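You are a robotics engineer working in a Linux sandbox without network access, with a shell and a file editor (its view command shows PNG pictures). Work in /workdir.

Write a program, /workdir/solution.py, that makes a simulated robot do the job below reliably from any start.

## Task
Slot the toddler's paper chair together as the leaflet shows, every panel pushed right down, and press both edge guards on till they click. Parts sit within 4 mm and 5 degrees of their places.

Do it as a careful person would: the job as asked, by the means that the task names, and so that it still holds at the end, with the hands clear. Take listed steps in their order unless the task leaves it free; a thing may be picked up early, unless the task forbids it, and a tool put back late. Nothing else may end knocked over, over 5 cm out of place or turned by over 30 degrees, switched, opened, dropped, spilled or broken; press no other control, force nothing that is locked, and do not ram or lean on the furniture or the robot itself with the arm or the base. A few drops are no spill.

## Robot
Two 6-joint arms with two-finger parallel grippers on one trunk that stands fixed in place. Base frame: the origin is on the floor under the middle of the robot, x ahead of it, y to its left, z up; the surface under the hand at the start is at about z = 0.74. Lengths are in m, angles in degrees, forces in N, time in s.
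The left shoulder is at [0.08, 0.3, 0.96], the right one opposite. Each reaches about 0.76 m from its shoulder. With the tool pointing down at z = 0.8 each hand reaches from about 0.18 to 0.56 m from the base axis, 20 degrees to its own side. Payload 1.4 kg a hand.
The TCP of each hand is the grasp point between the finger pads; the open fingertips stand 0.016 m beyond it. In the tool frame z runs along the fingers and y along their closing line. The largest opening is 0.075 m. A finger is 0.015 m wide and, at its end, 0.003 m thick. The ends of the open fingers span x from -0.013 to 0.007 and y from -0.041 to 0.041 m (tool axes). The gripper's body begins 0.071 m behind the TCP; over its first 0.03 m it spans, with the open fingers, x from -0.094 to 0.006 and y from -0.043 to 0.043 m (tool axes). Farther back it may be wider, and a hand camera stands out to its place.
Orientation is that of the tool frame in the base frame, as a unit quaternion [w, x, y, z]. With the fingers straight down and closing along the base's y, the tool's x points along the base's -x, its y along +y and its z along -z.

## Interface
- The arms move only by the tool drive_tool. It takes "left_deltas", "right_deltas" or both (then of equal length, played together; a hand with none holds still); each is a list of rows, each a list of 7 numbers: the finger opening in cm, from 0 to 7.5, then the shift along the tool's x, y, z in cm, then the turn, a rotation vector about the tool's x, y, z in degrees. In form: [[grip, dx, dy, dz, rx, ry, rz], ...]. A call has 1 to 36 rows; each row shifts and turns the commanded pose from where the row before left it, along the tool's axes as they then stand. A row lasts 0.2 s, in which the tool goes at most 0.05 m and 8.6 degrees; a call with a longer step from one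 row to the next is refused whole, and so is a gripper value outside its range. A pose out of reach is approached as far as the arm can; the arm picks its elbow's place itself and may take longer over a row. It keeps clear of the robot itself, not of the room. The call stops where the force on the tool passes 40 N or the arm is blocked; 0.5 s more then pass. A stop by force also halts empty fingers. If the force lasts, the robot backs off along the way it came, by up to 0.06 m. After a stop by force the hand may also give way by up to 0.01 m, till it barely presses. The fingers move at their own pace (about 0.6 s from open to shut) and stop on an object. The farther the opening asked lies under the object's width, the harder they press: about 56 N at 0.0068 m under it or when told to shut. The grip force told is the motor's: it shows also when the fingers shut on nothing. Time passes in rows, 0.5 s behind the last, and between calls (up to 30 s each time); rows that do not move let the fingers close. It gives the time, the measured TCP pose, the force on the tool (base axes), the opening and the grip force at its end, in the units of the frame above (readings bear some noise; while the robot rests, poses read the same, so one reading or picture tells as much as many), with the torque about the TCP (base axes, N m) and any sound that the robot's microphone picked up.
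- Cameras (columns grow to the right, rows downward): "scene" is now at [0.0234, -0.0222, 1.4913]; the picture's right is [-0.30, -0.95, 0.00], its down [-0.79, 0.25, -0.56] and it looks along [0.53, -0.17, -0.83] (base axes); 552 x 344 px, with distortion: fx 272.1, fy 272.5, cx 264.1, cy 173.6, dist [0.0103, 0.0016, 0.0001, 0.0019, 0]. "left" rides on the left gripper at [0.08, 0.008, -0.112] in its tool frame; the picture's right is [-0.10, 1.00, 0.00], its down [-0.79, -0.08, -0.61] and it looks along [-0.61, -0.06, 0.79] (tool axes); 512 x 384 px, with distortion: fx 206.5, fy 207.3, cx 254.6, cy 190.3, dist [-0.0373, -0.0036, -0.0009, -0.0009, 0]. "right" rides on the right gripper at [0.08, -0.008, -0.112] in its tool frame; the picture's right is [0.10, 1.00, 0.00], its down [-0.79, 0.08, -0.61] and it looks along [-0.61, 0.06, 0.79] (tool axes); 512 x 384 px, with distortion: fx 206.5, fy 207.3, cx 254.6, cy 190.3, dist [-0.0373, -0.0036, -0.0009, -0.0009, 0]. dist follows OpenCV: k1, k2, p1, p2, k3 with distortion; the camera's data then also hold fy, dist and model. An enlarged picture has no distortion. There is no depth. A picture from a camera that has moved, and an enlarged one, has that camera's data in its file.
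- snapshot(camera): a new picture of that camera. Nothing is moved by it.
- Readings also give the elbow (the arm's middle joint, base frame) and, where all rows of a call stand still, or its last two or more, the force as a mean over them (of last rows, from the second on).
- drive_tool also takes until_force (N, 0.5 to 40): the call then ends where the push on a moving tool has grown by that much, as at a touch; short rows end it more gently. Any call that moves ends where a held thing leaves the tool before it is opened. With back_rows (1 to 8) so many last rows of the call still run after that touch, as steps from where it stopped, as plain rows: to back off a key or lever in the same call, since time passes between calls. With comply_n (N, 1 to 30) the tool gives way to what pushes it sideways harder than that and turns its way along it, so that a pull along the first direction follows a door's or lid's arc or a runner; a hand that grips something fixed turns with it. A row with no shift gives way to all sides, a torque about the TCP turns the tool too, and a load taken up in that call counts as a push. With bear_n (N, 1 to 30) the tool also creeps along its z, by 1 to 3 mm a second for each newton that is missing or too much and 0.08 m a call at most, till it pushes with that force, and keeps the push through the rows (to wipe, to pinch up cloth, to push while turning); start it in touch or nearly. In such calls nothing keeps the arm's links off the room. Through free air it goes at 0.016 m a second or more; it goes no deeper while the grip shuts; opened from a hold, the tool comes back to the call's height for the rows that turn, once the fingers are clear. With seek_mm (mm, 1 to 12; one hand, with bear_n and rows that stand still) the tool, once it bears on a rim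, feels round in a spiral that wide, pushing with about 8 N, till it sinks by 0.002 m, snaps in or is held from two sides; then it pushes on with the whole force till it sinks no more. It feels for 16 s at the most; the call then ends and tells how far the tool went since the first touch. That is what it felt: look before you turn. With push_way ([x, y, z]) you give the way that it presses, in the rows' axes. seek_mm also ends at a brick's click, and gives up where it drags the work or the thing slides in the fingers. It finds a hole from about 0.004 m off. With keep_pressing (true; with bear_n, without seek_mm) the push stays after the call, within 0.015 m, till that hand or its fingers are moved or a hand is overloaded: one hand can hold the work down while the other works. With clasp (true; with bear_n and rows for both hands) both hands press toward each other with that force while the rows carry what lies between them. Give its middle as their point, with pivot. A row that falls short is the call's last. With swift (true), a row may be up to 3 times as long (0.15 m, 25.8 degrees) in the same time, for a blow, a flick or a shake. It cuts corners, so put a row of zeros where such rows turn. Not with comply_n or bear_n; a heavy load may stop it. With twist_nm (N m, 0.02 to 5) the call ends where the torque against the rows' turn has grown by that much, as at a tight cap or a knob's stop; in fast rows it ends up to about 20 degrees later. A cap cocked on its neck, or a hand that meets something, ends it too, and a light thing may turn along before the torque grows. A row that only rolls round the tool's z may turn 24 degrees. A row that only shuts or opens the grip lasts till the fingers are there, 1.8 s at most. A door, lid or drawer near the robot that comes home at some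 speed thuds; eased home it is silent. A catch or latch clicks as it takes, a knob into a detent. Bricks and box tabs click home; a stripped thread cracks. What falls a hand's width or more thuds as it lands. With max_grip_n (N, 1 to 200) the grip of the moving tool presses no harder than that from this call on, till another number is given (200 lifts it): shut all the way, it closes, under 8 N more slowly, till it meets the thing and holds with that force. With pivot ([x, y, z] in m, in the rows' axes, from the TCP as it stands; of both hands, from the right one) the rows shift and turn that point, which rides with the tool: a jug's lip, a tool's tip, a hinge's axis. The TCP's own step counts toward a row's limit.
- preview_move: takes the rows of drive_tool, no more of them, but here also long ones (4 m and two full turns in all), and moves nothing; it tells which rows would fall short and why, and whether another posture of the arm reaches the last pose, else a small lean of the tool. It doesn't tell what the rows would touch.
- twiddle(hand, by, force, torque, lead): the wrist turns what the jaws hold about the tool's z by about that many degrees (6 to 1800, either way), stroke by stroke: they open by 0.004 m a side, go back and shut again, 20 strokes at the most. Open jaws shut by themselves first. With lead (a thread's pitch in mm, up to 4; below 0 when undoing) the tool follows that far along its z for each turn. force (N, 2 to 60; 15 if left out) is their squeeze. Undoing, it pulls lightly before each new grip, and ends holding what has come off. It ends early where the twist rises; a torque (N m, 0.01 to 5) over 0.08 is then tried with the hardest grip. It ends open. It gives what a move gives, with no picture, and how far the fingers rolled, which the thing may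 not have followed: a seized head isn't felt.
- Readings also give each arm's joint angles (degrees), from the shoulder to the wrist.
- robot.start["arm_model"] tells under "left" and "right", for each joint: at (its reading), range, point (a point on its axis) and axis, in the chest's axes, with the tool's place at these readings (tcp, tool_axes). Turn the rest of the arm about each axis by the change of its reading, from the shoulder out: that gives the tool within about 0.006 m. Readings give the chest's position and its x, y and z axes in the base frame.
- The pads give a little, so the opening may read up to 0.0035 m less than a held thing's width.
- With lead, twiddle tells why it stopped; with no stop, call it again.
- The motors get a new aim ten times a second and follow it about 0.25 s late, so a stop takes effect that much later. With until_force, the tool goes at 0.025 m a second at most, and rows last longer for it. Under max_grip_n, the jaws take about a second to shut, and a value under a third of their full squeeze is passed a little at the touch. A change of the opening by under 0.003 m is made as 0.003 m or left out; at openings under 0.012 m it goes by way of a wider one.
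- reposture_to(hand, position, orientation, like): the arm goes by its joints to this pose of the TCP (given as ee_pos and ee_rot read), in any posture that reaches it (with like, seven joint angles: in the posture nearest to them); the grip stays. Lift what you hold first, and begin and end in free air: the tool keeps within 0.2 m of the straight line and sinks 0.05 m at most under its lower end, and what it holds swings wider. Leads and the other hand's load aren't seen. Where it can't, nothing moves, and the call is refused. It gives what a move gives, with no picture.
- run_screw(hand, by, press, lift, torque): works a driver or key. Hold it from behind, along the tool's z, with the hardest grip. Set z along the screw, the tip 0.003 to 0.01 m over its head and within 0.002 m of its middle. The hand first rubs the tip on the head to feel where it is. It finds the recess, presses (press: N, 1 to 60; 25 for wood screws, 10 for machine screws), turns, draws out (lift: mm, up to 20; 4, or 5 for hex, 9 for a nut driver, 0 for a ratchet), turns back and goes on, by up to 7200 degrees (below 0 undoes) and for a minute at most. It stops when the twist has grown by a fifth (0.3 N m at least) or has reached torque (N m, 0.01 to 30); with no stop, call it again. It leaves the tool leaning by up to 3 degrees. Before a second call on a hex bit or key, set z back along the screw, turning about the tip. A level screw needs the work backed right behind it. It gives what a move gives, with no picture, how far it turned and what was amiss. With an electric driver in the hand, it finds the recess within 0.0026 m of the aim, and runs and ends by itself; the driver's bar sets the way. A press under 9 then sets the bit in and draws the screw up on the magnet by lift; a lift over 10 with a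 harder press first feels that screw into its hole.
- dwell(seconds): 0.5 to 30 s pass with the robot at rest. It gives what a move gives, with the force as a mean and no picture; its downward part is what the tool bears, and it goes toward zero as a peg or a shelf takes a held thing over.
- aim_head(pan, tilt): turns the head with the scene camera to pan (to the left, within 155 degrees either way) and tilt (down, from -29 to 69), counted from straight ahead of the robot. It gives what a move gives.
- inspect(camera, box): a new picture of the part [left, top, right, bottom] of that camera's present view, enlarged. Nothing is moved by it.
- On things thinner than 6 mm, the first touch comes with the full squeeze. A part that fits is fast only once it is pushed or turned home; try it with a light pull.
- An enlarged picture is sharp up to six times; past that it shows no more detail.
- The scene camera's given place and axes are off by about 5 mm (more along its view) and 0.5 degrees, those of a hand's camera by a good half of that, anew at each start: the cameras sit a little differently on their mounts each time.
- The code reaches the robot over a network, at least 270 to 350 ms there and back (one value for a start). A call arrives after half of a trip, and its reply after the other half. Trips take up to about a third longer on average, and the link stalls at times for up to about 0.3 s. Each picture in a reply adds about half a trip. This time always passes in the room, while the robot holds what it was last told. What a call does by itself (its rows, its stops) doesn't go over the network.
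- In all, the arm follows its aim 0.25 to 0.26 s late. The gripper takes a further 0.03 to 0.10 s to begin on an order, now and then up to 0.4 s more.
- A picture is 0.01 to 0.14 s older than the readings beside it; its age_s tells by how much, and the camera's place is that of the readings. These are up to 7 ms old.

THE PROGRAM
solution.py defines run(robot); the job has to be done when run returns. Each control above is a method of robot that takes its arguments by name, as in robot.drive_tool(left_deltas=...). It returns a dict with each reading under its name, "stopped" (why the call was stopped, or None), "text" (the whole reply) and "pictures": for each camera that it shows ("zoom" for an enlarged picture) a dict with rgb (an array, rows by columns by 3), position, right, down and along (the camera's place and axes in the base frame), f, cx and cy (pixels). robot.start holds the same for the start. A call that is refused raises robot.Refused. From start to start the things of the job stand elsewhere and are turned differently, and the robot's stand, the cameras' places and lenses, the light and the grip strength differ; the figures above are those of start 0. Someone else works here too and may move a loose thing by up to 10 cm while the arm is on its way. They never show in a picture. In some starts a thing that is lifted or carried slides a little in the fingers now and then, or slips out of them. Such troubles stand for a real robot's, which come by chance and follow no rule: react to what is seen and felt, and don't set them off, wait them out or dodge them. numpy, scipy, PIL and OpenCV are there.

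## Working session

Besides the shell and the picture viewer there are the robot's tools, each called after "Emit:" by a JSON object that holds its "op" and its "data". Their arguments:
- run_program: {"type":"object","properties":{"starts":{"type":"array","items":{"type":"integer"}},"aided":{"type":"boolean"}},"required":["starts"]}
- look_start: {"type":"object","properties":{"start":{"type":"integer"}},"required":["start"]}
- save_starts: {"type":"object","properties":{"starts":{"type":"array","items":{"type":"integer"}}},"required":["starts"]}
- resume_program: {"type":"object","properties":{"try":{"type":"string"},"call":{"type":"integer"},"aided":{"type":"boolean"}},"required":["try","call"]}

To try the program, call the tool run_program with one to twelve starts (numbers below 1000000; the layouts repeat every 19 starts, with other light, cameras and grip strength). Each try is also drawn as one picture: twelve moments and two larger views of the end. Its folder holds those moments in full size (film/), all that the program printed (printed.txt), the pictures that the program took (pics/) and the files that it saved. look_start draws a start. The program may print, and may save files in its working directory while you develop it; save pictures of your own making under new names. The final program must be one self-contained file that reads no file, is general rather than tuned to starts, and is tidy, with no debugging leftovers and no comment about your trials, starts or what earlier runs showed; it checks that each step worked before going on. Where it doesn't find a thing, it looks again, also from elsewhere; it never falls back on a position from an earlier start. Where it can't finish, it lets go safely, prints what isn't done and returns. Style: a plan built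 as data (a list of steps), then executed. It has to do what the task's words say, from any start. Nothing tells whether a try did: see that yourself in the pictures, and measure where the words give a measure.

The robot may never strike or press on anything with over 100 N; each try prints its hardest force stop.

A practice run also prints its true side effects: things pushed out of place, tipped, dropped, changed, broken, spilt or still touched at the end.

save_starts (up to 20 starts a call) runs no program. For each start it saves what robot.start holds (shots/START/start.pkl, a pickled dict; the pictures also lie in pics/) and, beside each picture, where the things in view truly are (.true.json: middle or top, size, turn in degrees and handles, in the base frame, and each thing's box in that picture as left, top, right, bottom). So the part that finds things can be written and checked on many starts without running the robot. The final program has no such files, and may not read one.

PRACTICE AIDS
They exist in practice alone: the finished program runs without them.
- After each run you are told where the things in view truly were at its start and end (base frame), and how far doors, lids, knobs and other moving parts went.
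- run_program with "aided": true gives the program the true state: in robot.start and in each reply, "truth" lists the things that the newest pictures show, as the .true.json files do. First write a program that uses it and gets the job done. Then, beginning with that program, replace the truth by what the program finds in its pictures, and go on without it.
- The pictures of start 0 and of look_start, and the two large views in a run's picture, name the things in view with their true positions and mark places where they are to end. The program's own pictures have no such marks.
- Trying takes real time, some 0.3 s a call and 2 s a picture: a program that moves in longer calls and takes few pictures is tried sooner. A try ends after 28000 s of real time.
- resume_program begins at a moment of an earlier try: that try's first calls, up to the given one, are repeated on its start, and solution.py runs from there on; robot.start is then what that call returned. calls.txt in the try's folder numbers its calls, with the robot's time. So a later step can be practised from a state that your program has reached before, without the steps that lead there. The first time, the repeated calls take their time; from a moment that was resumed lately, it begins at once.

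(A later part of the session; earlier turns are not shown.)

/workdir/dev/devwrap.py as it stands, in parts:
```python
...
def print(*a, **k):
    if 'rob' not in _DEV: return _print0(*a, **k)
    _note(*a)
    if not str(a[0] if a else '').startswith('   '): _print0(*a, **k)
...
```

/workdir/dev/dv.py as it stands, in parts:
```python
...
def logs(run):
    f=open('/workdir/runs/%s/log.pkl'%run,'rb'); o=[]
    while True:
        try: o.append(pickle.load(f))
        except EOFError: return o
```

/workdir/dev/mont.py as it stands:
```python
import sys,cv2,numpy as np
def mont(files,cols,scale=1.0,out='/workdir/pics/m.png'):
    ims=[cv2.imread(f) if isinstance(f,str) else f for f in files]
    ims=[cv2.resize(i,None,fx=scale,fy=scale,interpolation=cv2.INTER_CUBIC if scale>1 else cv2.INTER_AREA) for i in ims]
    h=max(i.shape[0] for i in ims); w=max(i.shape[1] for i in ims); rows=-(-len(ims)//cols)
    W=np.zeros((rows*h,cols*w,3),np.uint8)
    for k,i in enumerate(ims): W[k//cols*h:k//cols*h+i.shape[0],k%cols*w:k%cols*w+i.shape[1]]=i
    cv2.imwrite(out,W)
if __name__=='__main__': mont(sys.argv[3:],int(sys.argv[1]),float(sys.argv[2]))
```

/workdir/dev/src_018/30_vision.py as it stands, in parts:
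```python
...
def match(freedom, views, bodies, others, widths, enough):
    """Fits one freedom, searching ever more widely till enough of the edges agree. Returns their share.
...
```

View /workdir/runs/018_start99/film.png

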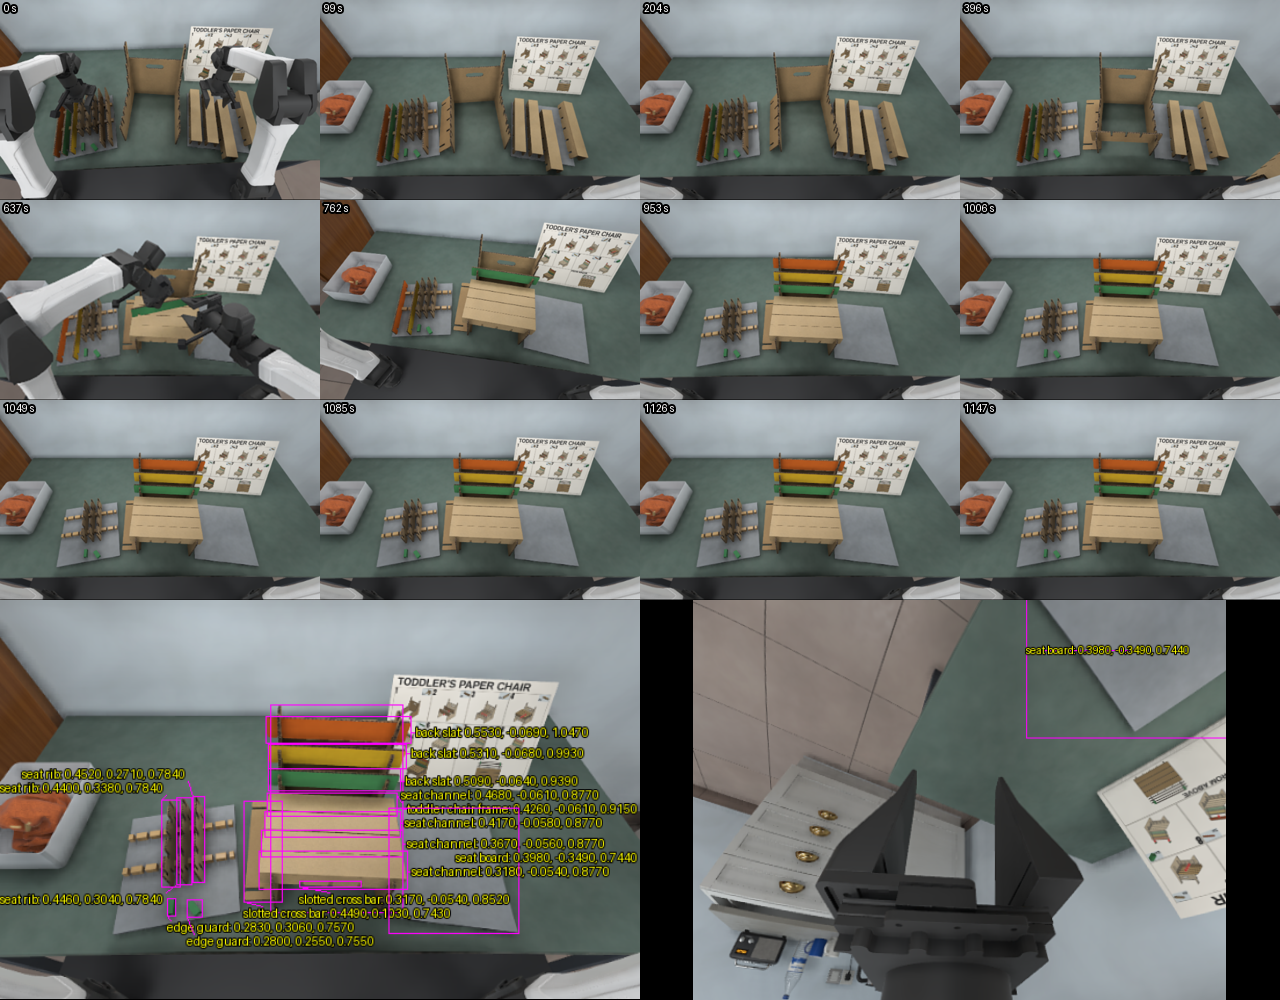

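```bash
cd /workdir/dev; grep -n "left the tool\|slipped\|test drop" ../runs/018_*/notes.txt | cut -c8-190; cat > t39.py <<'E'
"""trace round slips"""
from dv import *
import glob
for run in sorted(glob.glob('/workdir/runs/01[3-9]_*')+glob.glob('/workdir/runs/02*')):
    run=run.split('/')[-1]
    if len(sys.argv)>1 and not any(a in run for a in sys.argv[1:]): continue
    try: L=list(logs(run))
    except Exception as e: continue
    for i,(n,name,k,r,cmd) in enumerate(L):
        if 'left the tool' in (r.get('stopped') or ''):
            side='left' if 'left hand' in r['stopped'] else 'right'
            j=i-1
            while j>0 and (L[j][1]!='drive_tool' or 'max_grip_n' not in L[j][2]): j-=1
            print(run,n,side,'gripped at',L[j][0],L[j][3]['clock'],L[j][3][side+'_ee_pos'],'op',L[j][3][side+'_opening'],'F',L[j][3][side+'_gripper_force'])
            for m in range(j+1,i+1):
                if L[m][1]=='drive_tool':
                    rr=L[m][3]; print('     ',L[m][0],[(x[0],len(y)) for x,y in L[m][2].items() if 'deltas' in x],rr['clock'],rr[side+'_ee_pos'],rr[side+'_opening'],rr[side+'_gripper_force'],rr[side+'_contact_force'],(rr['stopped'] or '')[:18],rr.get('heard'))
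E
python3 t39.py | cut -c1-200
```

```text
/018_start101/notes.txt:53:call 111 drive_tool ['heard: thud', 'stopped in row 6 (left hand): the held thing left the tool; the commanded pose is now the measured one']
/018_start101/notes.txt:54:right rib: the right rib slipped out of the left hand
/018_start101/notes.txt:150:test drop of middle rib
/018_start101/notes.txt:151:middle rib: the middle rib slipped out of the left hand
/018_start101/notes.txt:245:call 494 drive_tool ['heard: thud', 'stopped in row 8 (right hand): the held thing left the tool; the commanded pose is now the measured one']
/018_start101/notes.txt:246:channel: the channel slipped out of the right hand
/018_start103/notes.txt:28:test drop of front bar
/018_start103/notes.txt:29:front bar: the front bar slipped out of the left hand
/018_start103/notes.txt:208:test drop of red slat
/018_start103/notes.txt:209:red slat: the red slat slipped out of the left hand
/018_start97/notes.txt:188:test drop of green slat
/018_start97/notes.txt:189:green slat: the green slat slipped out of the left hand
/018_start97/notes.txt:207:call 470 drive_tool ['heard: thud', 'stopped in row 7 (left hand): the held thing left the tool; the commanded pose is now the measured one']
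/018_start97/notes.txt:208:green slat: the green slat slipped out of the left hand
/018_start97/notes.txt:225:call 511 drive_tool ['stopped in row 3 (right hand): the held thing left the tool; the commanded pose is now the measured one']
/018_start97/notes.txt:226:yellow slat: the yellow slat slipped out of the right hand
/018_start99/notes.txt:23:call 53 drive_tool ['heard: thud', 'stopped in row 5 (left hand): the held thing left the tool; the commanded pose is now the measured one']
/018_start99/notes.txt:24:rear bar: the rear bar slipped out of the left hand
/018_start99/notes.txt:132:test drop of channel
/018_start99/notes.txt:133:channel: the channel slipped out of the right hand
/018_start99/notes.txt:204:test drop of yellow slat
/018_start99/notes.txt:205:yellow slat: the yellow slat slipped out of the left hand
014_start41 718 left gripped at 671 989.1 [0.2482, 0.1672, 0.911] op 0.0122 F 52.3
      672 [('l', 3)] 990.5 [0.2479, 0.1661, 0.9502] 0.0122 52.3 [0.3, 0.4, -0.6]  None
      673 [('l', 19)] 995.6 [0.5121, -0.0246, 1.1239] 0.0122 52.0 [-1.4, 0.7, -0.5]  None
      677 [('l', 1)] 998.9 [0.5111, -0.0227, 1.1034] 0.0122 52.4 [2.4, -2.4, 1.1]  None
      678 [('l', 1)] 999.9 [0.5133, -0.0208, 1.1101] 0.0122 52.0 [-0.8, 1.5, -0.9]  None
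      679 [('l', 1)] 1000.9 [0.5133, -0.0186, 1.111] 0.0122 52.1 [1.7, -0.9, 1.1]  None
      680 [('l', 1)] 1002.2 [0.513, -0.021, 1.108] 0.0122 52.4 [2.5, -2.1, 1.4]  None
      681 [('l', 1)] 1003.2 [0.5133, -0.0191, 1.109] 0.0122 52.5 [-2.0, 1.8, -1.9]  None
      685 [('l', 1)] 1006.5 [0.5136, -0.0187, 1.1095] 0.0122 51.5 [0.7, 0.0, -0.3]  None
      686 [('l', 1)] 1007.5 [0.514, -0.0198, 1.1048] 0.0122 51.7 [-0.6, 1.6, -1.3]  None
      687 [('l', 1)] 1008.5 [0.5139, -0.019, 1.1081] 0.0122 52.0 [0.4, -0.6, 0.0]  None
      688 [('l', 1)] 1009.6 [0.5149, -0.0196, 1.1025] 0.0122 52.0 [1.5, -0.8, 0.6]  None
      689 [('l', 1)] 1010.7 [0.5167, -0.0204, 1.101] 0.0122 51.4 [1.4, -1.8, 3.2]  None
      690 [('l', 4)] 1012.3 [0.5149, -0.0204, 1.1012] 0.0122 52.0 [0.9, -2.1, 3.0]  None
      691 [('l', 2)] 1013.6 [0.5132, -0.0208, 1.0988] 0.0122 51.7 [-0.7, 0.6, 4.0]  None
      692 [('l', 2)] 1014.9 [0.5127, -0.0214, 1.0977] 0.0122 51.5 [0.5, -1.5, 8.4]  None
      693 [('l', 2)] 1016.1 [0.5126, -0.0204, 1.0954] 0.0122 51.9 [0.8, 0.3, 9.6]  None
      694 [('l', 2)] 1018.1 [0.5163, -0.0212, 1.104] 0.0122 51.6 [-0.2, 0.8, -0.6] stopped in row 2 ( None
      695 [('l', 8)] 1021.0 [0.5177, -0.0224, 1.1051] 0.0122 52.0 [1.2, 0.1, 0.6] stopped in row 8 ( None
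      696 [('l', 11)] 1024.6 [0.5169, -0.0239, 1.1001] 0.0122 52.1 [-0.4, 0.5, 2.3] stopped in row 11  None
      697 [('l', 14)] 1028.8 [0.521, -0.0266, 1.1065] 0.0122 51.6 [-0.7, 1.5, 0.0] stopped in row 14  None
      698 [('l', 5)] 1030.7 [0.5104, -0.0198, 1.1012] 0.0122 51.8 [1.6, -3.5, 3.3]  None
      702 [('l', 1)] 1034.1 [0.5061, -0.0139, 1.0856] 0.0323 0.0 [0.3, -0.9, -0.1]  thud
      703 [('l', 1)] 1035.2 [0.4992, -0.0107, 1.092] 0.0323 0.1 [-1.8, 3.0, -1.7]  None
      707 [('l', 19)] 1043.2 [0.2213, 0.6468, 1.0787] 0.0343 23.6 [4.0, 3.1, 3.7]  thud, thud, thud, thud
      711 [('l', 3)] 1046.8 [0.2149, 0.635, 1.0926] 0.0333 8.4 [0.6, -0.6, -0.6]  None
      712 [('l', 4)] 1048.6 [0.2144, 0.6645, 1.0633] 0.033 8.0 [2.4, 8.3, 11.9]  None
      718 [('l', 3)] 1057.1 [0.2143, 0.6525, 1.0803] 0.0326 0.2 [1.2, 0.5, 0.7] stopped in row 3 ( None
017_start86 513 right gripped at 476 714.7 [0.3511, -0.0546, 1.0429] op 0.0508 F 28.5
      477 [('l', 1)] 716.1 [0.3511, -0.0546, 1.043] 0.0508 28.6 [-0.2, -0.3, 0.6]  None
      478 [('l', 3)] 717.5 [0.3511, -0.0545, 1.0431] 0.0508 27.7 [-0.5, -0.3, 0.5]  None
      479 [('l', 13)] 721.3 [0.3512, -0.0545, 1.0433] 0.0508 28.3 [0.8, 0.5, 0.1]  None
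      480 [('r', 16)] 725.9 [0.5218, -0.0355, 1.1425] 0.0504 25.5 [0.1, -0.8, 0.1]  None
      484 [('r', 2)] 730.1 [0.5418, -0.0379, 1.1095] 0.0504 25.1 [0.3, -0.6, 0.6]  None
      485 [('r', 1)] 731.2 [0.5429, -0.0393, 1.109] 0.0504 26.1 [-0.2, 0.0, 0.4]  None
      486 [('r', 1)] 732.2 [0.5428, -0.0392, 1.1085] 0.0504 25.4 [0.1, 0.9, -0.7]  None
      487 [('r', 1)] 733.3 [0.5426, -0.0398, 1.1084] 0.0504 25.6 [-0.3, -0.2, 0.3]  None
      488 [('r', 1)] 734.3 [0.5424, -0.0389, 1.1089] 0.0504 25.0 [-0.1, 0.5, -0.1]  None
      492 [('r', 1)] 738.4 [0.543, -0.0374, 1.1121] 0.0504 25.5 [-0.4, -0.1, 0.4]  None
      493 [('r', 1)] 739.4 [0.5427, -0.0374, 1.1102] 0.0504 25.7 [-0.7, 0.0, 0.3]  None
      494 [('r', 1)] 740.5 [0.5426, -0.0367, 1.1111] 0.0504 25.5 [-0.8, 0.0, 0.7]  None
      498 [('r', 1)] 744.4 [0.5422, -0.0363, 1.1043] 0.0504 25.7 [-0.1, 0.0, -1.2]  None
      499 [('r', 2)] 745.6 [0.5411, -0.0363, 1.0847] 0.0504 25.0 [-0.3, -1.2, 1.3]  None
      500 [('r', 1)] 746.7 [0.5425, -0.0374, 1.0666] 0.0504 25.2 [-0.4, -0.8, 0.6]  None
      501 [('r', 1)] 747.7 [0.5424, -0.0353, 1.0654] 0.0504 24.9 [0.4, 0.0, 0.6]  None
      502 [('r', 1)] 749.3 [0.5425, -0.0357, 1.0652] 0.0542 0.0 [-0.5, 0.5, 0.4]  None
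      503 [('r', 2)] 750.5 [0.541, -0.0358, 1.046] 0.0542 0.6 [0.8, 0.8, 0.6]  None
      504 [('r', 3)] 752.0 [0.5301, -0.0406, 1.0459] 0.0574 0.1 [2.0, 0.3, -1.0]  None
      505 [('r', 4)] 753.7 [0.4948, -0.0406, 1.0437] 0.0574 0.2 [1.4, 1.4, -1.5]  None
      509 [('l', 28)] 763.7 [0.4947, -0.0405, 1.0435] 0.0574 0.1 [0.0, 0.2, 0.3]  None
      510 [('r', 17)] 768.2 [0.5056, -0.0202, 1.1524] 0.0462 0.2 [-0.7, -0.7, 0.7]  None
      513 [('r', 3)] 770.6 [0.5029, -0.0438, 1.1181] 0.0 7.2 [-0.4, -0.1, -1.0] stopped in row 1 ( None
017_start91 360 left gripped at 359 542.6 [0.4001, 0.3006, 0.7838] op 0.0051 F 50.5
      360 [('l', 4)] 544.2 [0.4013, 0.2992, 0.8853] 0.0 38.5 [-1.3, -0.3, -1.1] stopped in row 4 ( None
018_start101 111 left gripped at 107 168.0 [0.4577, 0.2812, 0.8036] op 0.0051 F 58.0
      108 [('l', 4)] 169.7 [0.455, 0.2816, 0.9013] 0.0051 57.5 [-0.1, -0.2, -0.5]  None
      111 [('l', 20)] 174.7 [0.4899, 0.254, 1.0669] 0.0 44.4 [-0.7, 0.1, 0.0] stopped in row 6 ( thud
018_start101 494 right gripped at 490 654.8 [0.4486, -0.3648, 0.7996] op 0.0467 F 27.5
      491 [('r', 4)] 656.5 [0.4454, -0.3646, 0.8962] 0.0467 27.4 [0.3, 0.0, -0.6]  None
      494 [('r', 20)] 662.4 [0.4217, -0.2401, 1.0011] 0.0 0.0 [1.3, 0.5, 0.5] stopped in row 8 ( thud
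018_start97 470 left gripped at 466 655.4 [0.3426, 0.4265, 0.7857] op 0.005 F 52.2
      467 [('l', 4)] 657.1 [0.3411, 0.4272, 0.8838] 0.005 51.9 [0.7, -0.5, 0.1]  None
      470 [('l', 24)] 662.0 [0.3913, 0.2005, 0.9435] 0.0 39.6 [-2.0, 1.0, -0.3] stopped in row 7 ( thud
018_start97 511 right gripped at 507 721.3 [0.3412, -0.0538, 0.9881] op 0.0496 F 31.1
      508 [('l', 1)] 722.6 [0.3412, -0.0537, 0.9881] 0.0493 31.1 [0.3, -0.1, -0.1]  None
      509 [('l', 3)] 724.0 [0.3412, -0.0537, 0.9882] 0.0493 30.7 [-0.5, -0.1, 0.2]  None
      510 [('l', 9)] 727.0 [0.3412, -0.0537, 0.9882] 0.0493 30.6 [-0.2, -0.3, 0.0]  None
      511 [('r', 6)] 729.0 [0.3957, -0.0355, 1.0138] 0.0137 0.5 [-1.7, -1.0, -0.8] stopped in row 3 ( None
018_start99 53 left gripped at 49 78.7 [0.3763, 0.1844, 0.8271] op 0.0052 F 59.6
      50 [('l', 4)] 80.3 [0.3724, 0.185, 0.9236] 0.0052 60.5 [0.0, 0.2, -1.2]  None
      53 [('l', 32)] 85.0 [0.4408, 0.1757, 0.9813] 0.0 40.6 [0.7, 0.1, 1.3] stopped in row 5 ( thud
```

```bash
cd /workdir/runs/018_start103; awk '/#### 12/{f=1} f' notes.txt | cut -c1-190 | head -75
```

```text
   #### 12 red slat
   edge grip 12.0
   meeting 0 -60 [0.38 0.06 1.  ] first [-75.   0.  12.] [ 0.64  0.   -0.77] 3.5 second [0. 0. 0.] [ 0.    0.94 -0.34] 37
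obs 442 l hand -0.0 -0.1 0.0 0.1 0.1 0.1 | hold  | all 0.82/617 0.79/427 part 0.85/65 0.71/111 | fr -0.3 -0.2
obs 446 l hand -0.6 0.2 0.4 0.1 -0.1 0.1 | hold  | all 0.78/569 0.80/415 part 0.84/67 0.73/101 | fr -0.4 -0.2
test drop of red slat
red slat: the red slat slipped out of the left hand
   fallen red slat 50 0.88 [0.376 0.472 0.76 ] 1 [ 0.02  1.   -0.03]
   edge grip 12.0
   meeting 0 15 [0.3 0.  1. ] first [105.   7.   0.] [-0. -1.  0.] 7.9 second [-15.   0.   0.] [ 0.    0.94 -0.34] 38
obs 466 l hand 0.2 4.2 2.9 0.9 -0.9 0.2 | hold  | all 0.79/197 0.83/274 part 0.95/42 0.88/52 | fr -1.1 -1.2
obs 470 l hand -0.3 -0.1 -0.4 -0.1 -0.2 0.0 | hold  | all 0.83/175 0.82/282 part 0.97/40 0.88/49 | fr -0.2 -0.1
obs 473 l hand -0.7 -1.7 -0.1 -0.1 -0.1 0.1 | hold  | all 0.82/125 0.81/257 part 1.00/38 0.86/35 | fr -0.1 0.1 
obs 477 l hand 1.1 -2.6 0.4 -0.1 0.2 -0.4 | hold -1.2 -0.3 1.2 -0.1 0.6 -0.4 | all 0.73/162 0.89/253 part 1.00/34 0.76/17 | fr 0.3 0.5 0
obs 480 l hand 2.3 1.8 -4.1 0.2 1.0 0.5 | hold 1.1 -0.7 -0.5 -0.8 0.3 -0.1 | all 0.98/179 0.87/526 part 0.91/34 0.92/102 | fr 1.0 0.8 0
obs 483 r hand 1.3 -1.4 6.3 0.1 0.1 -0.4 | hold  | all 0.77/652 0.87/586 part 0.73/89 0.91/106 | fr -0.0 -0.1
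obs 489 r hand -0.4 -0.5 1.0 0.1 -0.0 0.1 | hold  | all 0.76/560 0.86/535 part 0.74/84 0.88/106 | fr -0.1 0.1 
   watch left [ -3. 164. 112.] [-17.  52.  42.  63.  16.  92.] 1.2 20
obs 499 l hand -7.1 3.5 -0.7 -0.1 0.3 -0.1 | hold  | all 0.78/1580 0.88/885 part 0.29/17 0.00/25 | fr 0.0 -0.1 
   measured 0.8 ['0.25/4', '0.88/16', '0.83/24']
obs 507 l hand 0.7 -0.2 -0.4 0.1 0.0 0.1 | hold  | all 0.77/1457 0.89/867 part 0.55/38 0.50/24 | fr 0.0 -0.2 
   measured 0.82 ['1.00/13', '0.79/24', '0.75/24']
   lowered 72 [-0.6 -0.5 68.1 -0.4 -0.5  0.1]
   lowered 52 [-1.2  0.6 58.   1.   1.  -0.3]
   lowered 36 [-1.1  0.2 41.5  1.   0.8  0.3]
   lowered 34 [ 2.6  1.1 29.4 -0.7 -0.9 -0.1]
   drawn [-13.   -1.9 -12.6] 21
obs 521 l hand -0.6 -0.3 -0.7 0.1 0.1 -0.1 | hold  | all 0.77/1327 0.82/715 part 0.80/133 0.23/47 | fr -1.5 0.8 
   measured 0.65 ['0.82/56', '0.74/76', '0.33/51']
   seated 0.65 [ 6.2  0.1 -0.5 -0.1 -0.1 -0. ]
== checkpoint 12 call 521 clock 763.4 19:03:54
   #### 13 guard
   fits [0.89 0.75 0.64 0.6 ]
   guard 0.89 [0.262 0.379 0.758] -178 [0. 0. 1.]
   fits [0.91 0.76 0.64 0.59]
   guard 0.91 [0.263 0.331 0.758] -179 [0. 0. 1.]
   move left 0.013 [ 0.34 -0.   -0.94] [-0.115 -0.09   0.169] -140 [0. 0. 1.]
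obs 529 l hand -3.0 1.5 1.2 -0.4 -0.5 -0.2 | hold  | all 0.87/330 0.84/194 part 0.90/52 0.80/41 | fr 0.1 0.4 0
obs 534 l hand 0.3 -0.6 0.4 -0.0 0.0 0.2 | hold  | all 0.88/304 0.82/197 part 0.90/52 0.75/40 | fr -0.0 -0.1
obs 546 l hand -2.2 -0.4 1.3 0.4 -0.6 0.1 | hold 0.1 -1.4 -0.4 0.0 0.8 -0.2 | all 0.86/540 0.79/288 part 0.87/46 0.75/32 | fr -0.3 -0.1
obs 550 l hand -0.1 0.2 0.2 0.0 0.0 -0.0 | hold 0.2 0.2 0.1 -0.1 0.0 0.0 | all 0.84/484 0.79/265 part 0.83/46 0.76/33 | fr -0.0 0.0 
   fits [0.91 0.77 0.71 0.61]
   guard 0.91 [0.262 0.379 0.758] -178 [0. 0. 1.]
   fits [0.88 0.63 0.75 0.56]
   guard 0.88 [ 0.314 -0.045  0.908] -136 [0. 0. 1.]
   move right 0.013 [-0.87  0.   -0.5 ] [ 0.131 -0.12   0.341] -180 [0. 0. 1.]
obs 562 r hand -6.3 3.8 -1.4 0.4 0.5 -0.0 | hold  | all 0.71/1475 0.87/301 part 0.76/103 0.00/0 | fr 0.0 -0.1 
obs 567 r hand -0.4 1.4 -0.3 -0.1 -0.0 -0.2 | hold  | all 0.66/1441 0.87/300 part 0.89/66 0.00/0 | fr -0.1 0.1 
   watch left [  0. 257. 130.] [ 19.  28.  39.  64.  47. -82.] 6.2 20
obs 579 r hand 0.0 0.0 0.0 0.0 0.0 0.0 | hold 0.0 0.0 0.0 0.0 0.0 0.0 | all 0.25/139 0.54/174 part 0.26/50 0.00/0 | fr -0.7 0.0 
guard: the frame is not where it was
   move right 0.013 [-0.87  0.   -0.5 ] [ 0.131 -0.12   0.341] -180 [0. 0. 1.]
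   watch left [  0. 257. 130.] [ 19.  28.  39.  64.  47. -82.] 6.2 20
obs 591 r hand 10.3 -2.7 2.7 0.9 0.9 0.2 | hold -1.7 0.3 2.6 0.4 1.9 -0.1 | all 0.58/268 0.64/207 part 0.50/48 0.00/0 | fr 22.8 -2.9
obs 594 l hand 13.8 10.0 5.7 -1.3 0.4 0.2 | hold  | all 0.66/578 0.60/245 part 0.27/51 0.00/0 | fr 0.4 -0.0 
   measured 0.51 ['0.52/23', '0.50/28', '0.00/0']
obs 602 r hand 7.9 0.0 -7.5 0.9 -1.8 -0.1 | hold -6.6 -0.3 3.1 1.2 8.8 -0.1 | all 0.65/202 0.63/177 part 0.77/47 0.00/0 | fr -0.0 -0.1
obs 605 l hand 0.8 0.7 0.4 0.1 -0.1 -0.0 | hold  | all 0.68/581 0.62/226 part 0.16/19 0.00/0 | fr 0.3 0.0 -
   measured 0.19 ['0.30/10', '0.09/11', '0.00/0']
guard: the guard is not seen over its post
   move right 0.013 [-0.77  0.   -0.64] [-0.115 -0.09   0.169] -60 [ 0. -0.  1.]
obs 615 r hand -7.6 8.5 3.4 2.7 1.0 -0.7 | hold 4.1 -0.6 -2.4 -2.3 -1.7 0.1 | all 0.86/328 0.87/379 part 0.73/60 0.47/38 | fr -0.1 -0.3
obs 619 r hand -3.4 -2.6 4.5 0.4 -0.2 -0.4 | hold 0.4 0.1 -0.5 -0.3 -0.1 -0.1 | all 0.81/328 0.86/352 part 0.55/64 0.45/29 | fr -0.1 -0.0
   fits [0.91 0.77 0.71 0.61]
   guard 0.91 [0.262 0.379 0.758] -178 [0. 0. 1.]
   fits [0.87 0.73 0.61 0.54]
   guard 0.87 [ 0.313 -0.042  0.908] 126 [0. 0. 1.]
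   move left 0.013 [-0.98  0.   -0.17] [ 0.132 -0.12   0.341] -180 [0. 0. 1.]
obs 633 l hand 0.5 -2.2 -4.1 -0.6 0.6 1.1 | hold  | all 0.74/280 0.86/176 part 0.73/67 0.00/0 | fr -0.1 0.4 
obs 637 l hand 0.1 -1.6 -0.6 0.2 0.1 0.1 | hold  | all 0.70/238 0.87/182 part 0.76/67 1.00/6 | fr -0.0 -0.1
   watch right [ -19. -239.   96.] [  2.  19.  63.  44.  30. -80.] 6.1 20
obs 646 l hand 15.1 -2.2 0.4 -0.2 1.3 0.9 | hold -0.9 -4.1 5.2 -0.6 0.3 -0.0 | all 0.75/53 0.00/0 part 0.81/124 0.00/0 | fr 0.6 -0.0 
obs 649 r hand -0.0 2.2 -2.5 -0.3 1.7 -0.5 | hold  | all 0.65/1101 0.00/3 part 0.20/15 0.00/0 | fr 0.5 1.0 0
   measured 0.2 ['0.17/6', '0.22/9', '0.00/0']
guard: the guard is not seen over its post
```

View /workdir/runs/018_start103/film.png

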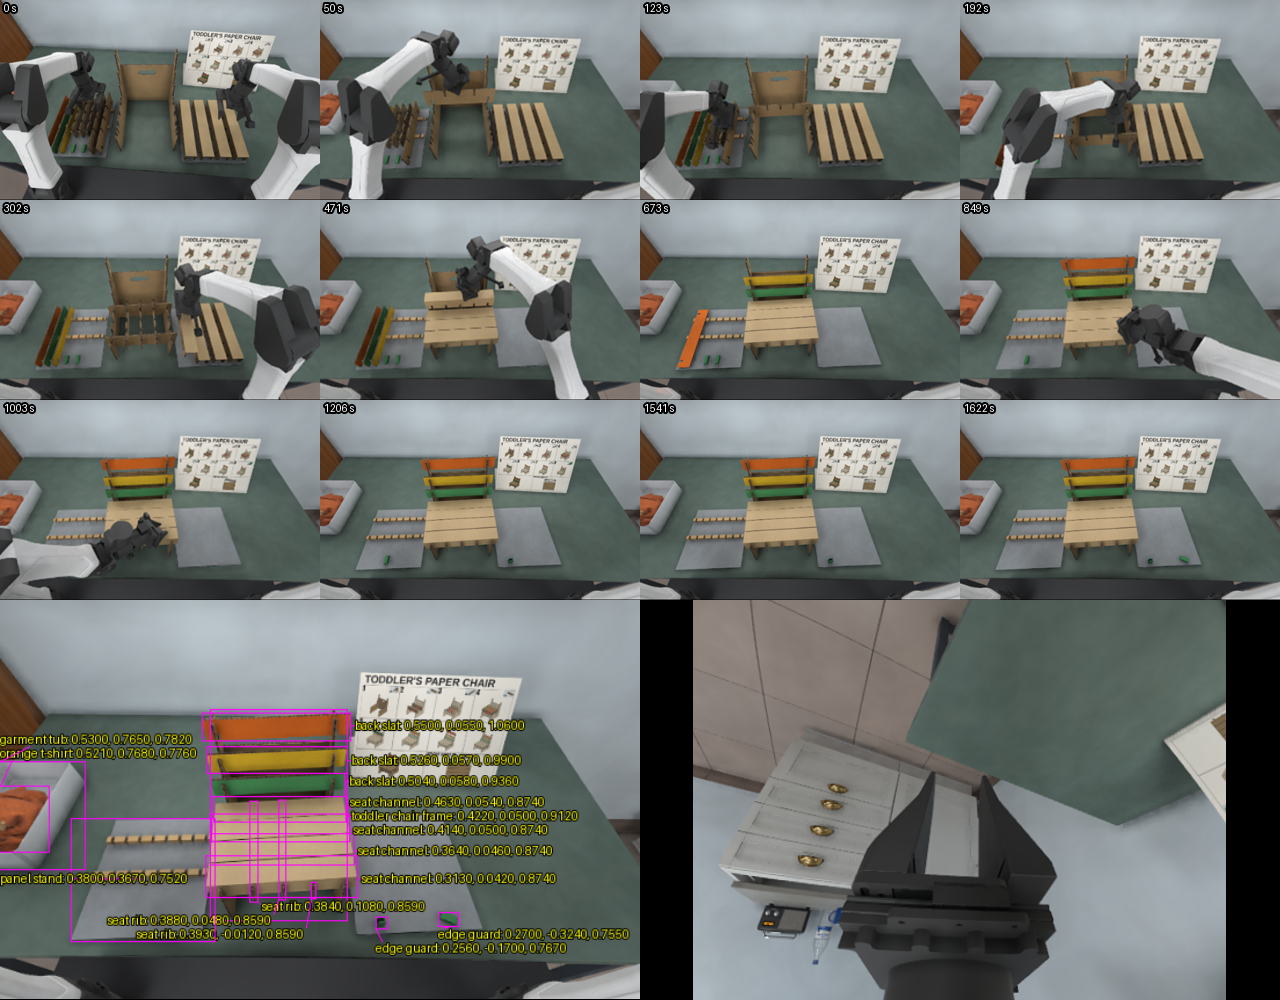

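View /workdir/runs/018_start101/film.png

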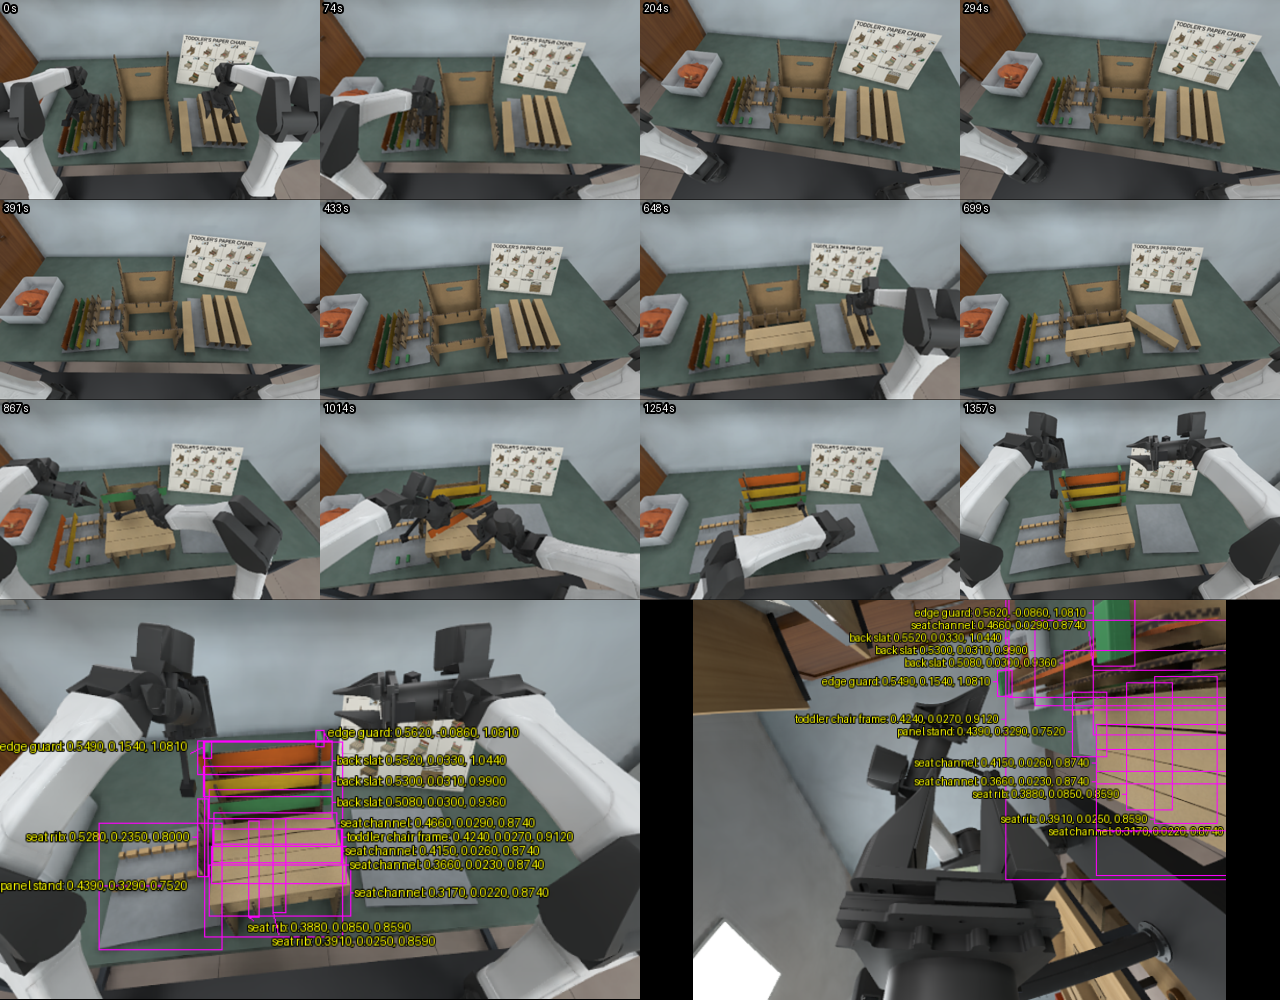

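```bash
cd /workdir/runs/018_start97; awk '/#### 10/{f=1} f' notes.txt | grep -v "channel \[" | cut -c1-180 | head -48; ls pics | wc -l; ls pics | sed -n '1,8p'
```

```text
   #### 10 green slat
   edge grip 12.0
   meeting 0 -45 [0.34 0.   0.97] first [-120.    0.   12.] [ 0.26  0.   -0.97] 3.6 second [0. 0. 0.] [ 0.    0.94 -0.34] 36
obs 404 l hand -2.9 1.3 -0.9 -0.0 -0.2 -0.2 | hold  | all 0.77/690 0.86/509 part 0.73/91 0.97/91 | fr 1.5 -1.1 
obs 409 l hand -0.7 -0.8 -0.0 0.1 0.0 0.1 | hold  | all 0.76/590 0.87/488 part 0.79/84 0.96/84 | fr 0.8 -0.7 
test drop of green slat
green slat: the green slat slipped out of the left hand
   fallen green slat 29 0.88 [0.423 0.423 0.784] -10 [-0.01  0.57  0.82]
   edge grip 12.0
   meeting 0 -60 [ 0.34 -0.06  1.  ] first [-78.   0.  27.] [ 0.5   0.   -0.87] 9.4 second [0. 0. 0.] [ 0.    0.94 -0.34] 33
obs 427 l hand -1.4 0.5 1.5 -0.0 -0.2 -0.1 | hold  | all 0.77/429 0.84/272 part 0.67/76 0.89/18 | fr 0.9 -1.4 
obs 430 l hand -0.7 -0.5 -0.0 0.1 -0.2 0.1 | hold  | all 0.75/375 0.85/272 part 0.62/76 0.90/20 | fr 0.5 -0.4 
obs 435 l hand -1.0 0.0 0.5 0.3 -0.1 -0.1 | hold  | all 0.74/257 0.85/271 part 0.67/66 0.85/20 | fr 0.0 -0.7 
green slat: the left hand did not close on the green slat
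   fallen green slat 34 0.81 [0.424 0.426 0.781] -11 [ 0.01 -0.73  0.68]
   edge grip 12.0
green slat: no way is found to pass the green slat from hand to hand
   fallen green slat 46 0.86 [0.42 0.41 0.78] -11 [-0.01  0.01  1.  ]
   edge grip 12.0
   meeting 0 -15 [ 0.34 -0.06  1.  ] first [-75.   0.  12.] [ 0.64  0.   -0.77] 3.5 second [0. 0. 0.] [ 0.    0.94 -0.34] 37
obs 456 l hand 0.4 0.1 0.2 0.1 -0.1 -0.3 | hold  | all 0.78/777 0.85/507 part 0.87/55 0.92/90 | fr 0.6 -1.1 
obs 460 l hand -0.8 -0.7 0.4 0.1 -0.1 0.1 | hold  | all 0.76/678 0.85/491 part 0.80/65 0.95/82 | fr 0.2 -0.5 
obs 465 l hand -1.1 0.2 0.1 -0.0 -0.0 -0.0 | hold  | all 0.77/529 0.86/466 part 0.84/50 0.95/66 | fr 0.5 -0.8 
obs 469 l hand 0.3 0.0 -0.0 0.0 -0.0 -0.0 | hold 1.7 2.0 -0.7 0.3 0.3 -0.3 | all 0.77/755 0.85/345 part 0.85/41 0.76/102 | fr -0.1 1.0 
call 470 drive_tool ['heard: thud', 'stopped in row 7 (left hand): the held thing left the tool; the commanded pose is now the measured one']
green slat: the green slat slipped out of the left hand
   fallen green slat 53 0.72 [0.461 0.22  0.77 ] -6 [ 0.   -0.92  0.4 ]
   edge grip 12.0
green slat: no way is found to pass the green slat from hand to hand
Not done: green slat
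TRUE in place 8 worst 1.6 ; off: ['k slat [ 81 235  28] -14 90', ' guard [-95 338  15] -19 90']
== checkpoint 10 call 480 clock 669.9 19:03:02
   #### 11 yellow slat
   edge grip 12.0
   meeting 0 -60 [ 0.34 -0.06  1.  ] first [-75.   0.  12.] [ 0.64  0.   -0.77] 3.5 second [0. 0. 0.] [ 0.    0.94 -0.34] 37
obs 483 l hand 0.4 1.0 -0.2 -0.2 0.1 -0.1 | hold  | all 0.63/779 0.79/588 part 0.82/67 0.73/115 | fr -0.2 -0.6
obs 487 l hand -0.2 -0.4 -0.1 0.0 0.0 0.1 | hold  | all 0.62/746 0.80/561 part 0.78/64 0.77/104 | fr -0.3 -0.1
obs 493 l hand -0.2 -0.9 -0.3 0.1 0.0 0.1 | hold 2.5 1.4 -0.5 0.2 0.3 -0.2 | all 0.63/803 0.81/370 part 0.85/39 0.80/101 | fr 0.9 -0.8 
obs 496 l hand 1.8 -1.6 0.7 0.2 0.4 0.2 | hold -2.1 -0.1 0.5 -0.0 -6.5 0.0 | all 0.82/454 0.90/169 part 0.83/42 0.89/79 | fr -0.7 1.5 
obs 499 r hand -3.4 -3.3 -0.8 -0.1 -1.3 -0.9 | hold  | all 0.88/473 0.95/175 part 0.93/81 0.92/76 | fr 0.1 0.0 0
obs 504 r hand -0.1 -0.9 0.3 0.0 0.0 -0.0 | hold  | all 0.86/448 0.93/148 part 0.91/81 0.93/58 | fr 0.1 0.0 -
   watch left [  9. 228. 101.] [  0.  29.  50.  64.  49. -49.] 0.5 20
call 511 drive_tool ['stopped in row 3 (right hand): the held thing left the tool; the commanded pose is now the measured one']
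yellow slat: the yellow slat slipped out of the right hand
   fallen yellow slat 27 0.93 [ 0.457 -0.018  0.894] -83 [0.01 0.99 0.1 ]
   fallen green slat 53 0.77 [0.461 0.22  0.769] -6 [ 0.   -0.92  0.4 ]
   edge grip 12.0
yellow slat: no way is found to pass the yellow slat from hand to hand
1016
000_left.json
000_left.png
000_right.json
000_right.png
000_scene.json
000_scene.png
003_scene.json
003_scene.png
```

```bash
cd /workdir/dev; cat > t40.py <<'E'
"""truth changes: t40.py run a b key"""
from dv import *
run=sys.argv[1]; a,b=map(int,sys.argv[2:4]); key=sys.argv[4]; last=[]
for n,name,k,r,cmd in logs(run):
    if n>b: break
    s=[(t['centre'],t['yaw'],t['tilt']) for t in r.get('truth') or [] if key in t['name']]
    new=[x for x in s if not any(np.abs(np.subtract(x[0],y[0])).max()<.0025 and abs(x[2]-y[2])<3 for y in last)]
    if n>=a and new: print(n,name[:6],[(x[0],len(y)) for x,y in k.items() if 'deltas' in x],r.get('clock'),new,r.get('heard') or '')
    last=[y for y in last if not any(np.abs(np.subtract(x[0],y[0])).max()<.0025 for x in new)]+new
E
python3 t40.py 018_start97 505 560 slat; python3 t40.py 018_start97 505 1040 frame | cut -c1-120| head -20; awk '/#### 11/{f=1} f' ../runs/018_start97/notes.txt | grep -v "channel \[" | sed -n '15,40p' | cut -c1-170
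```

```text
511 drive_ [('r', 6)] 729.0 [([0.372, -0.049, 1.019], -67.0, 74)] 
512 drive_ [('r', 3)] 732.3 [([0.321, -0.071, 1.044], -66.0, 72)] 
514 drive_ [('r', 19)] 741.6 [([0.196, -0.609, 1.033], -65.0, 16)] 
749 drive_ [('r', 21)] 1093.0 [([0.416, -0.024, 0.912], -82.0, 0)] snap
868 drive_ [('l', 25)] 1282.4 [([0.43, -0.027, 0.912], -83.0, 0)] 
869 drive_ [('l', 27)] 1285.4 [([0.436, -0.028, 0.912], -84.0, 0)] 
   edge grip 12.0
yellow slat: no way is found to pass the yellow slat from hand to hand
   fallen yellow slat 2 0.6 [0.451 0.009 0.898] -84 [ 0.03 -0.99 -0.11]
   fallen yellow slat 2 0.94 [ 0.456 -0.017  0.893] -84 [0.02 1.   0.04]
   fallen yellow slat 0 0.0 [ 0.496 -0.037  0.778] -113 [ 0.   -0.48  0.88]
   fallen green slat 52 0.75 [0.467 0.224 0.758] -6 [ 0.02  1.   -0.04]
   fallen yellow slat 9 0.55 [0.435 0.009 0.92 ] -84 [ 0.03 -0.11  0.99]
   fallen yellow slat -6 0.62 [ 0.452 -0.015  0.9  ] -84 [0.03 0.99 0.11]
   fallen green slat 50 0.76 [0.461 0.22  0.769] -6 [-0.   -0.92  0.39]
   fallen yellow slat 11 0.86 [0.568 0.008 0.778] -83 [0.   0.52 0.85]
   fallen green slat 50 0.74 [0.462 0.22  0.77 ] -6 [ 0.   -0.91  0.41]
   edge grip 12.0
yellow slat: no way is found to pass the yellow slat from hand to hand
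   fallen yellow slat 3 0.46 [0.574 0.028 0.769] -65 [ 0.   -0.86  0.51]
   fallen yellow slat -11 0.61 [ 0.451 -0.014  0.901] -85 [0.04 0.99 0.12]
   fallen green slat 60 0.75 [0.467 0.224 0.759] -6 [ 0.02  1.   -0.03]
   fallen green slat 53 0.74 [0.462 0.22  0.769] -6 [ 0.   -0.92  0.39]
   fallen yellow slat -6 0.52 [ 0.458 -0.05   0.899] -85 [ 0.05 -0.99 -0.11]
   fallen yellow slat -10 0.57 [ 0.452 -0.002  0.899] -84 [0.02 0.99 0.11]
   fallen green slat 53 0.74 [0.468 0.225 0.758] -7 [ 0.02  1.   -0.04]
yellow slat: the yellow slat is not found
   fallen yellow slat 12 0.72 [0.452 0.009 0.895] -84 [ 0.02 -1.   -0.05]
   fallen green slat 56 0.78 [0.463 0.221 0.765] -6 [ 0.   -0.96  0.27]
   edge grip 12.0
yellow slat: no way is found to pass the yellow slat from hand to hand
Not done: yellow slat
```

View /workdir/runs/018_start97/film.png

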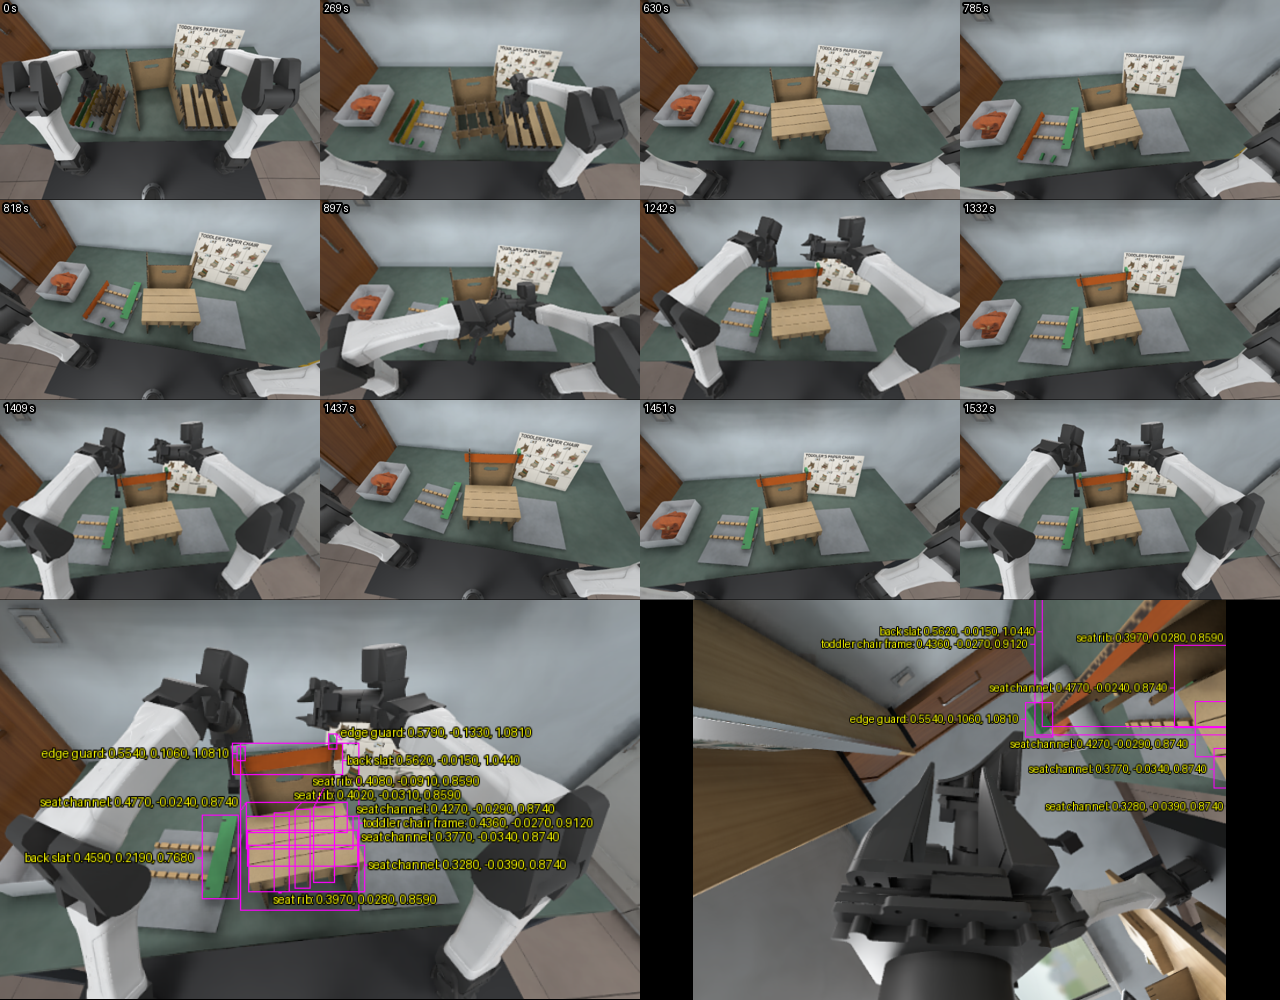

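```bash
cd /workdir/runs; for d in 013* 014* 016* 017* 018*; do python3 - $d <<'E'
import sys,re
d=sys.argv[1]; step=''; out=[]; n=0
for l in open(d+'/notes.txt'):
    if '####' in l: step=' '.join(l.split()[2:])
    m=re.match(r'obs (\d+) (\w) hand .*\| hold (\S+) (\S+) (\S+) (\S+) (\S+) (\S+) \|',l)
    if m and step!='guard':
        v=list(map(float,m.groups()[2:])); n+=1
        if max(abs(v[0]),abs(v[2]))>5 or max(map(abs,v[3:]))>3.2: out.append('%s:%s %s'%(m[1],step[:9],[round(x) for x in v]))
    if 'left the tool' in l: out.append('SLIP '+step)
print(d,n,out)
E
done 2>&1 | cut -c1-330
```

```text
013_start19 0 []
013_start21 0 []
013_start23 0 []
013_start26 0 []
013_start28 0 []
013_start32 0 []
013_start33 0 []
013_start35 0 []
014_start39 45 ['457:yellow sl [-6, 0, -1, 0, 0, 0]']
014_start41 44 ['256:channel [1, 0, 0, 0, -4, 0]', 'SLIP guard']
014_start45 42 ['313:channel [0, 1, 0, -4, 0, 2]', '440:yellow sl [8, -3, -11, 0, 0, -1]']
014_start52 45 []
016_start54 18 []
016_start57 34 []
016_start62 0 []
016_start66 29 ['247:channel [5, 0, -3, 0, 0, 0]', '346:channel [-1, -1, 5, 1, 0, 0]']
017_start81 34 ['233:channel [-1, 0, -2, 4, 0, -3]', '467:red slat [1, 2, -1, 0, -4, 0]']
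017_start86 33 ['321:channel [-6, -1, 4, -2, 0, 1]', 'SLIP red slat']
017_start89 33 ['438:yellow sl [-1, 2, -9, 0, -6, 0]', '495:red slat [0, 0, 0, 0, -6, 0]']
017_start91 28 ['SLIP green slat']
018_start101 32 ['SLIP right rib', 'SLIP channel']
018_start103 33 []
018_start97 40 ['207:channel [1, 1, -5, 0, -3, 0]', 'SLIP green slat', '496:yellow sl [-2, 0, 0, 0, -6, 0]', 'SLIP yellow slat']
018_start99 22 ['SLIP rear bar']
```

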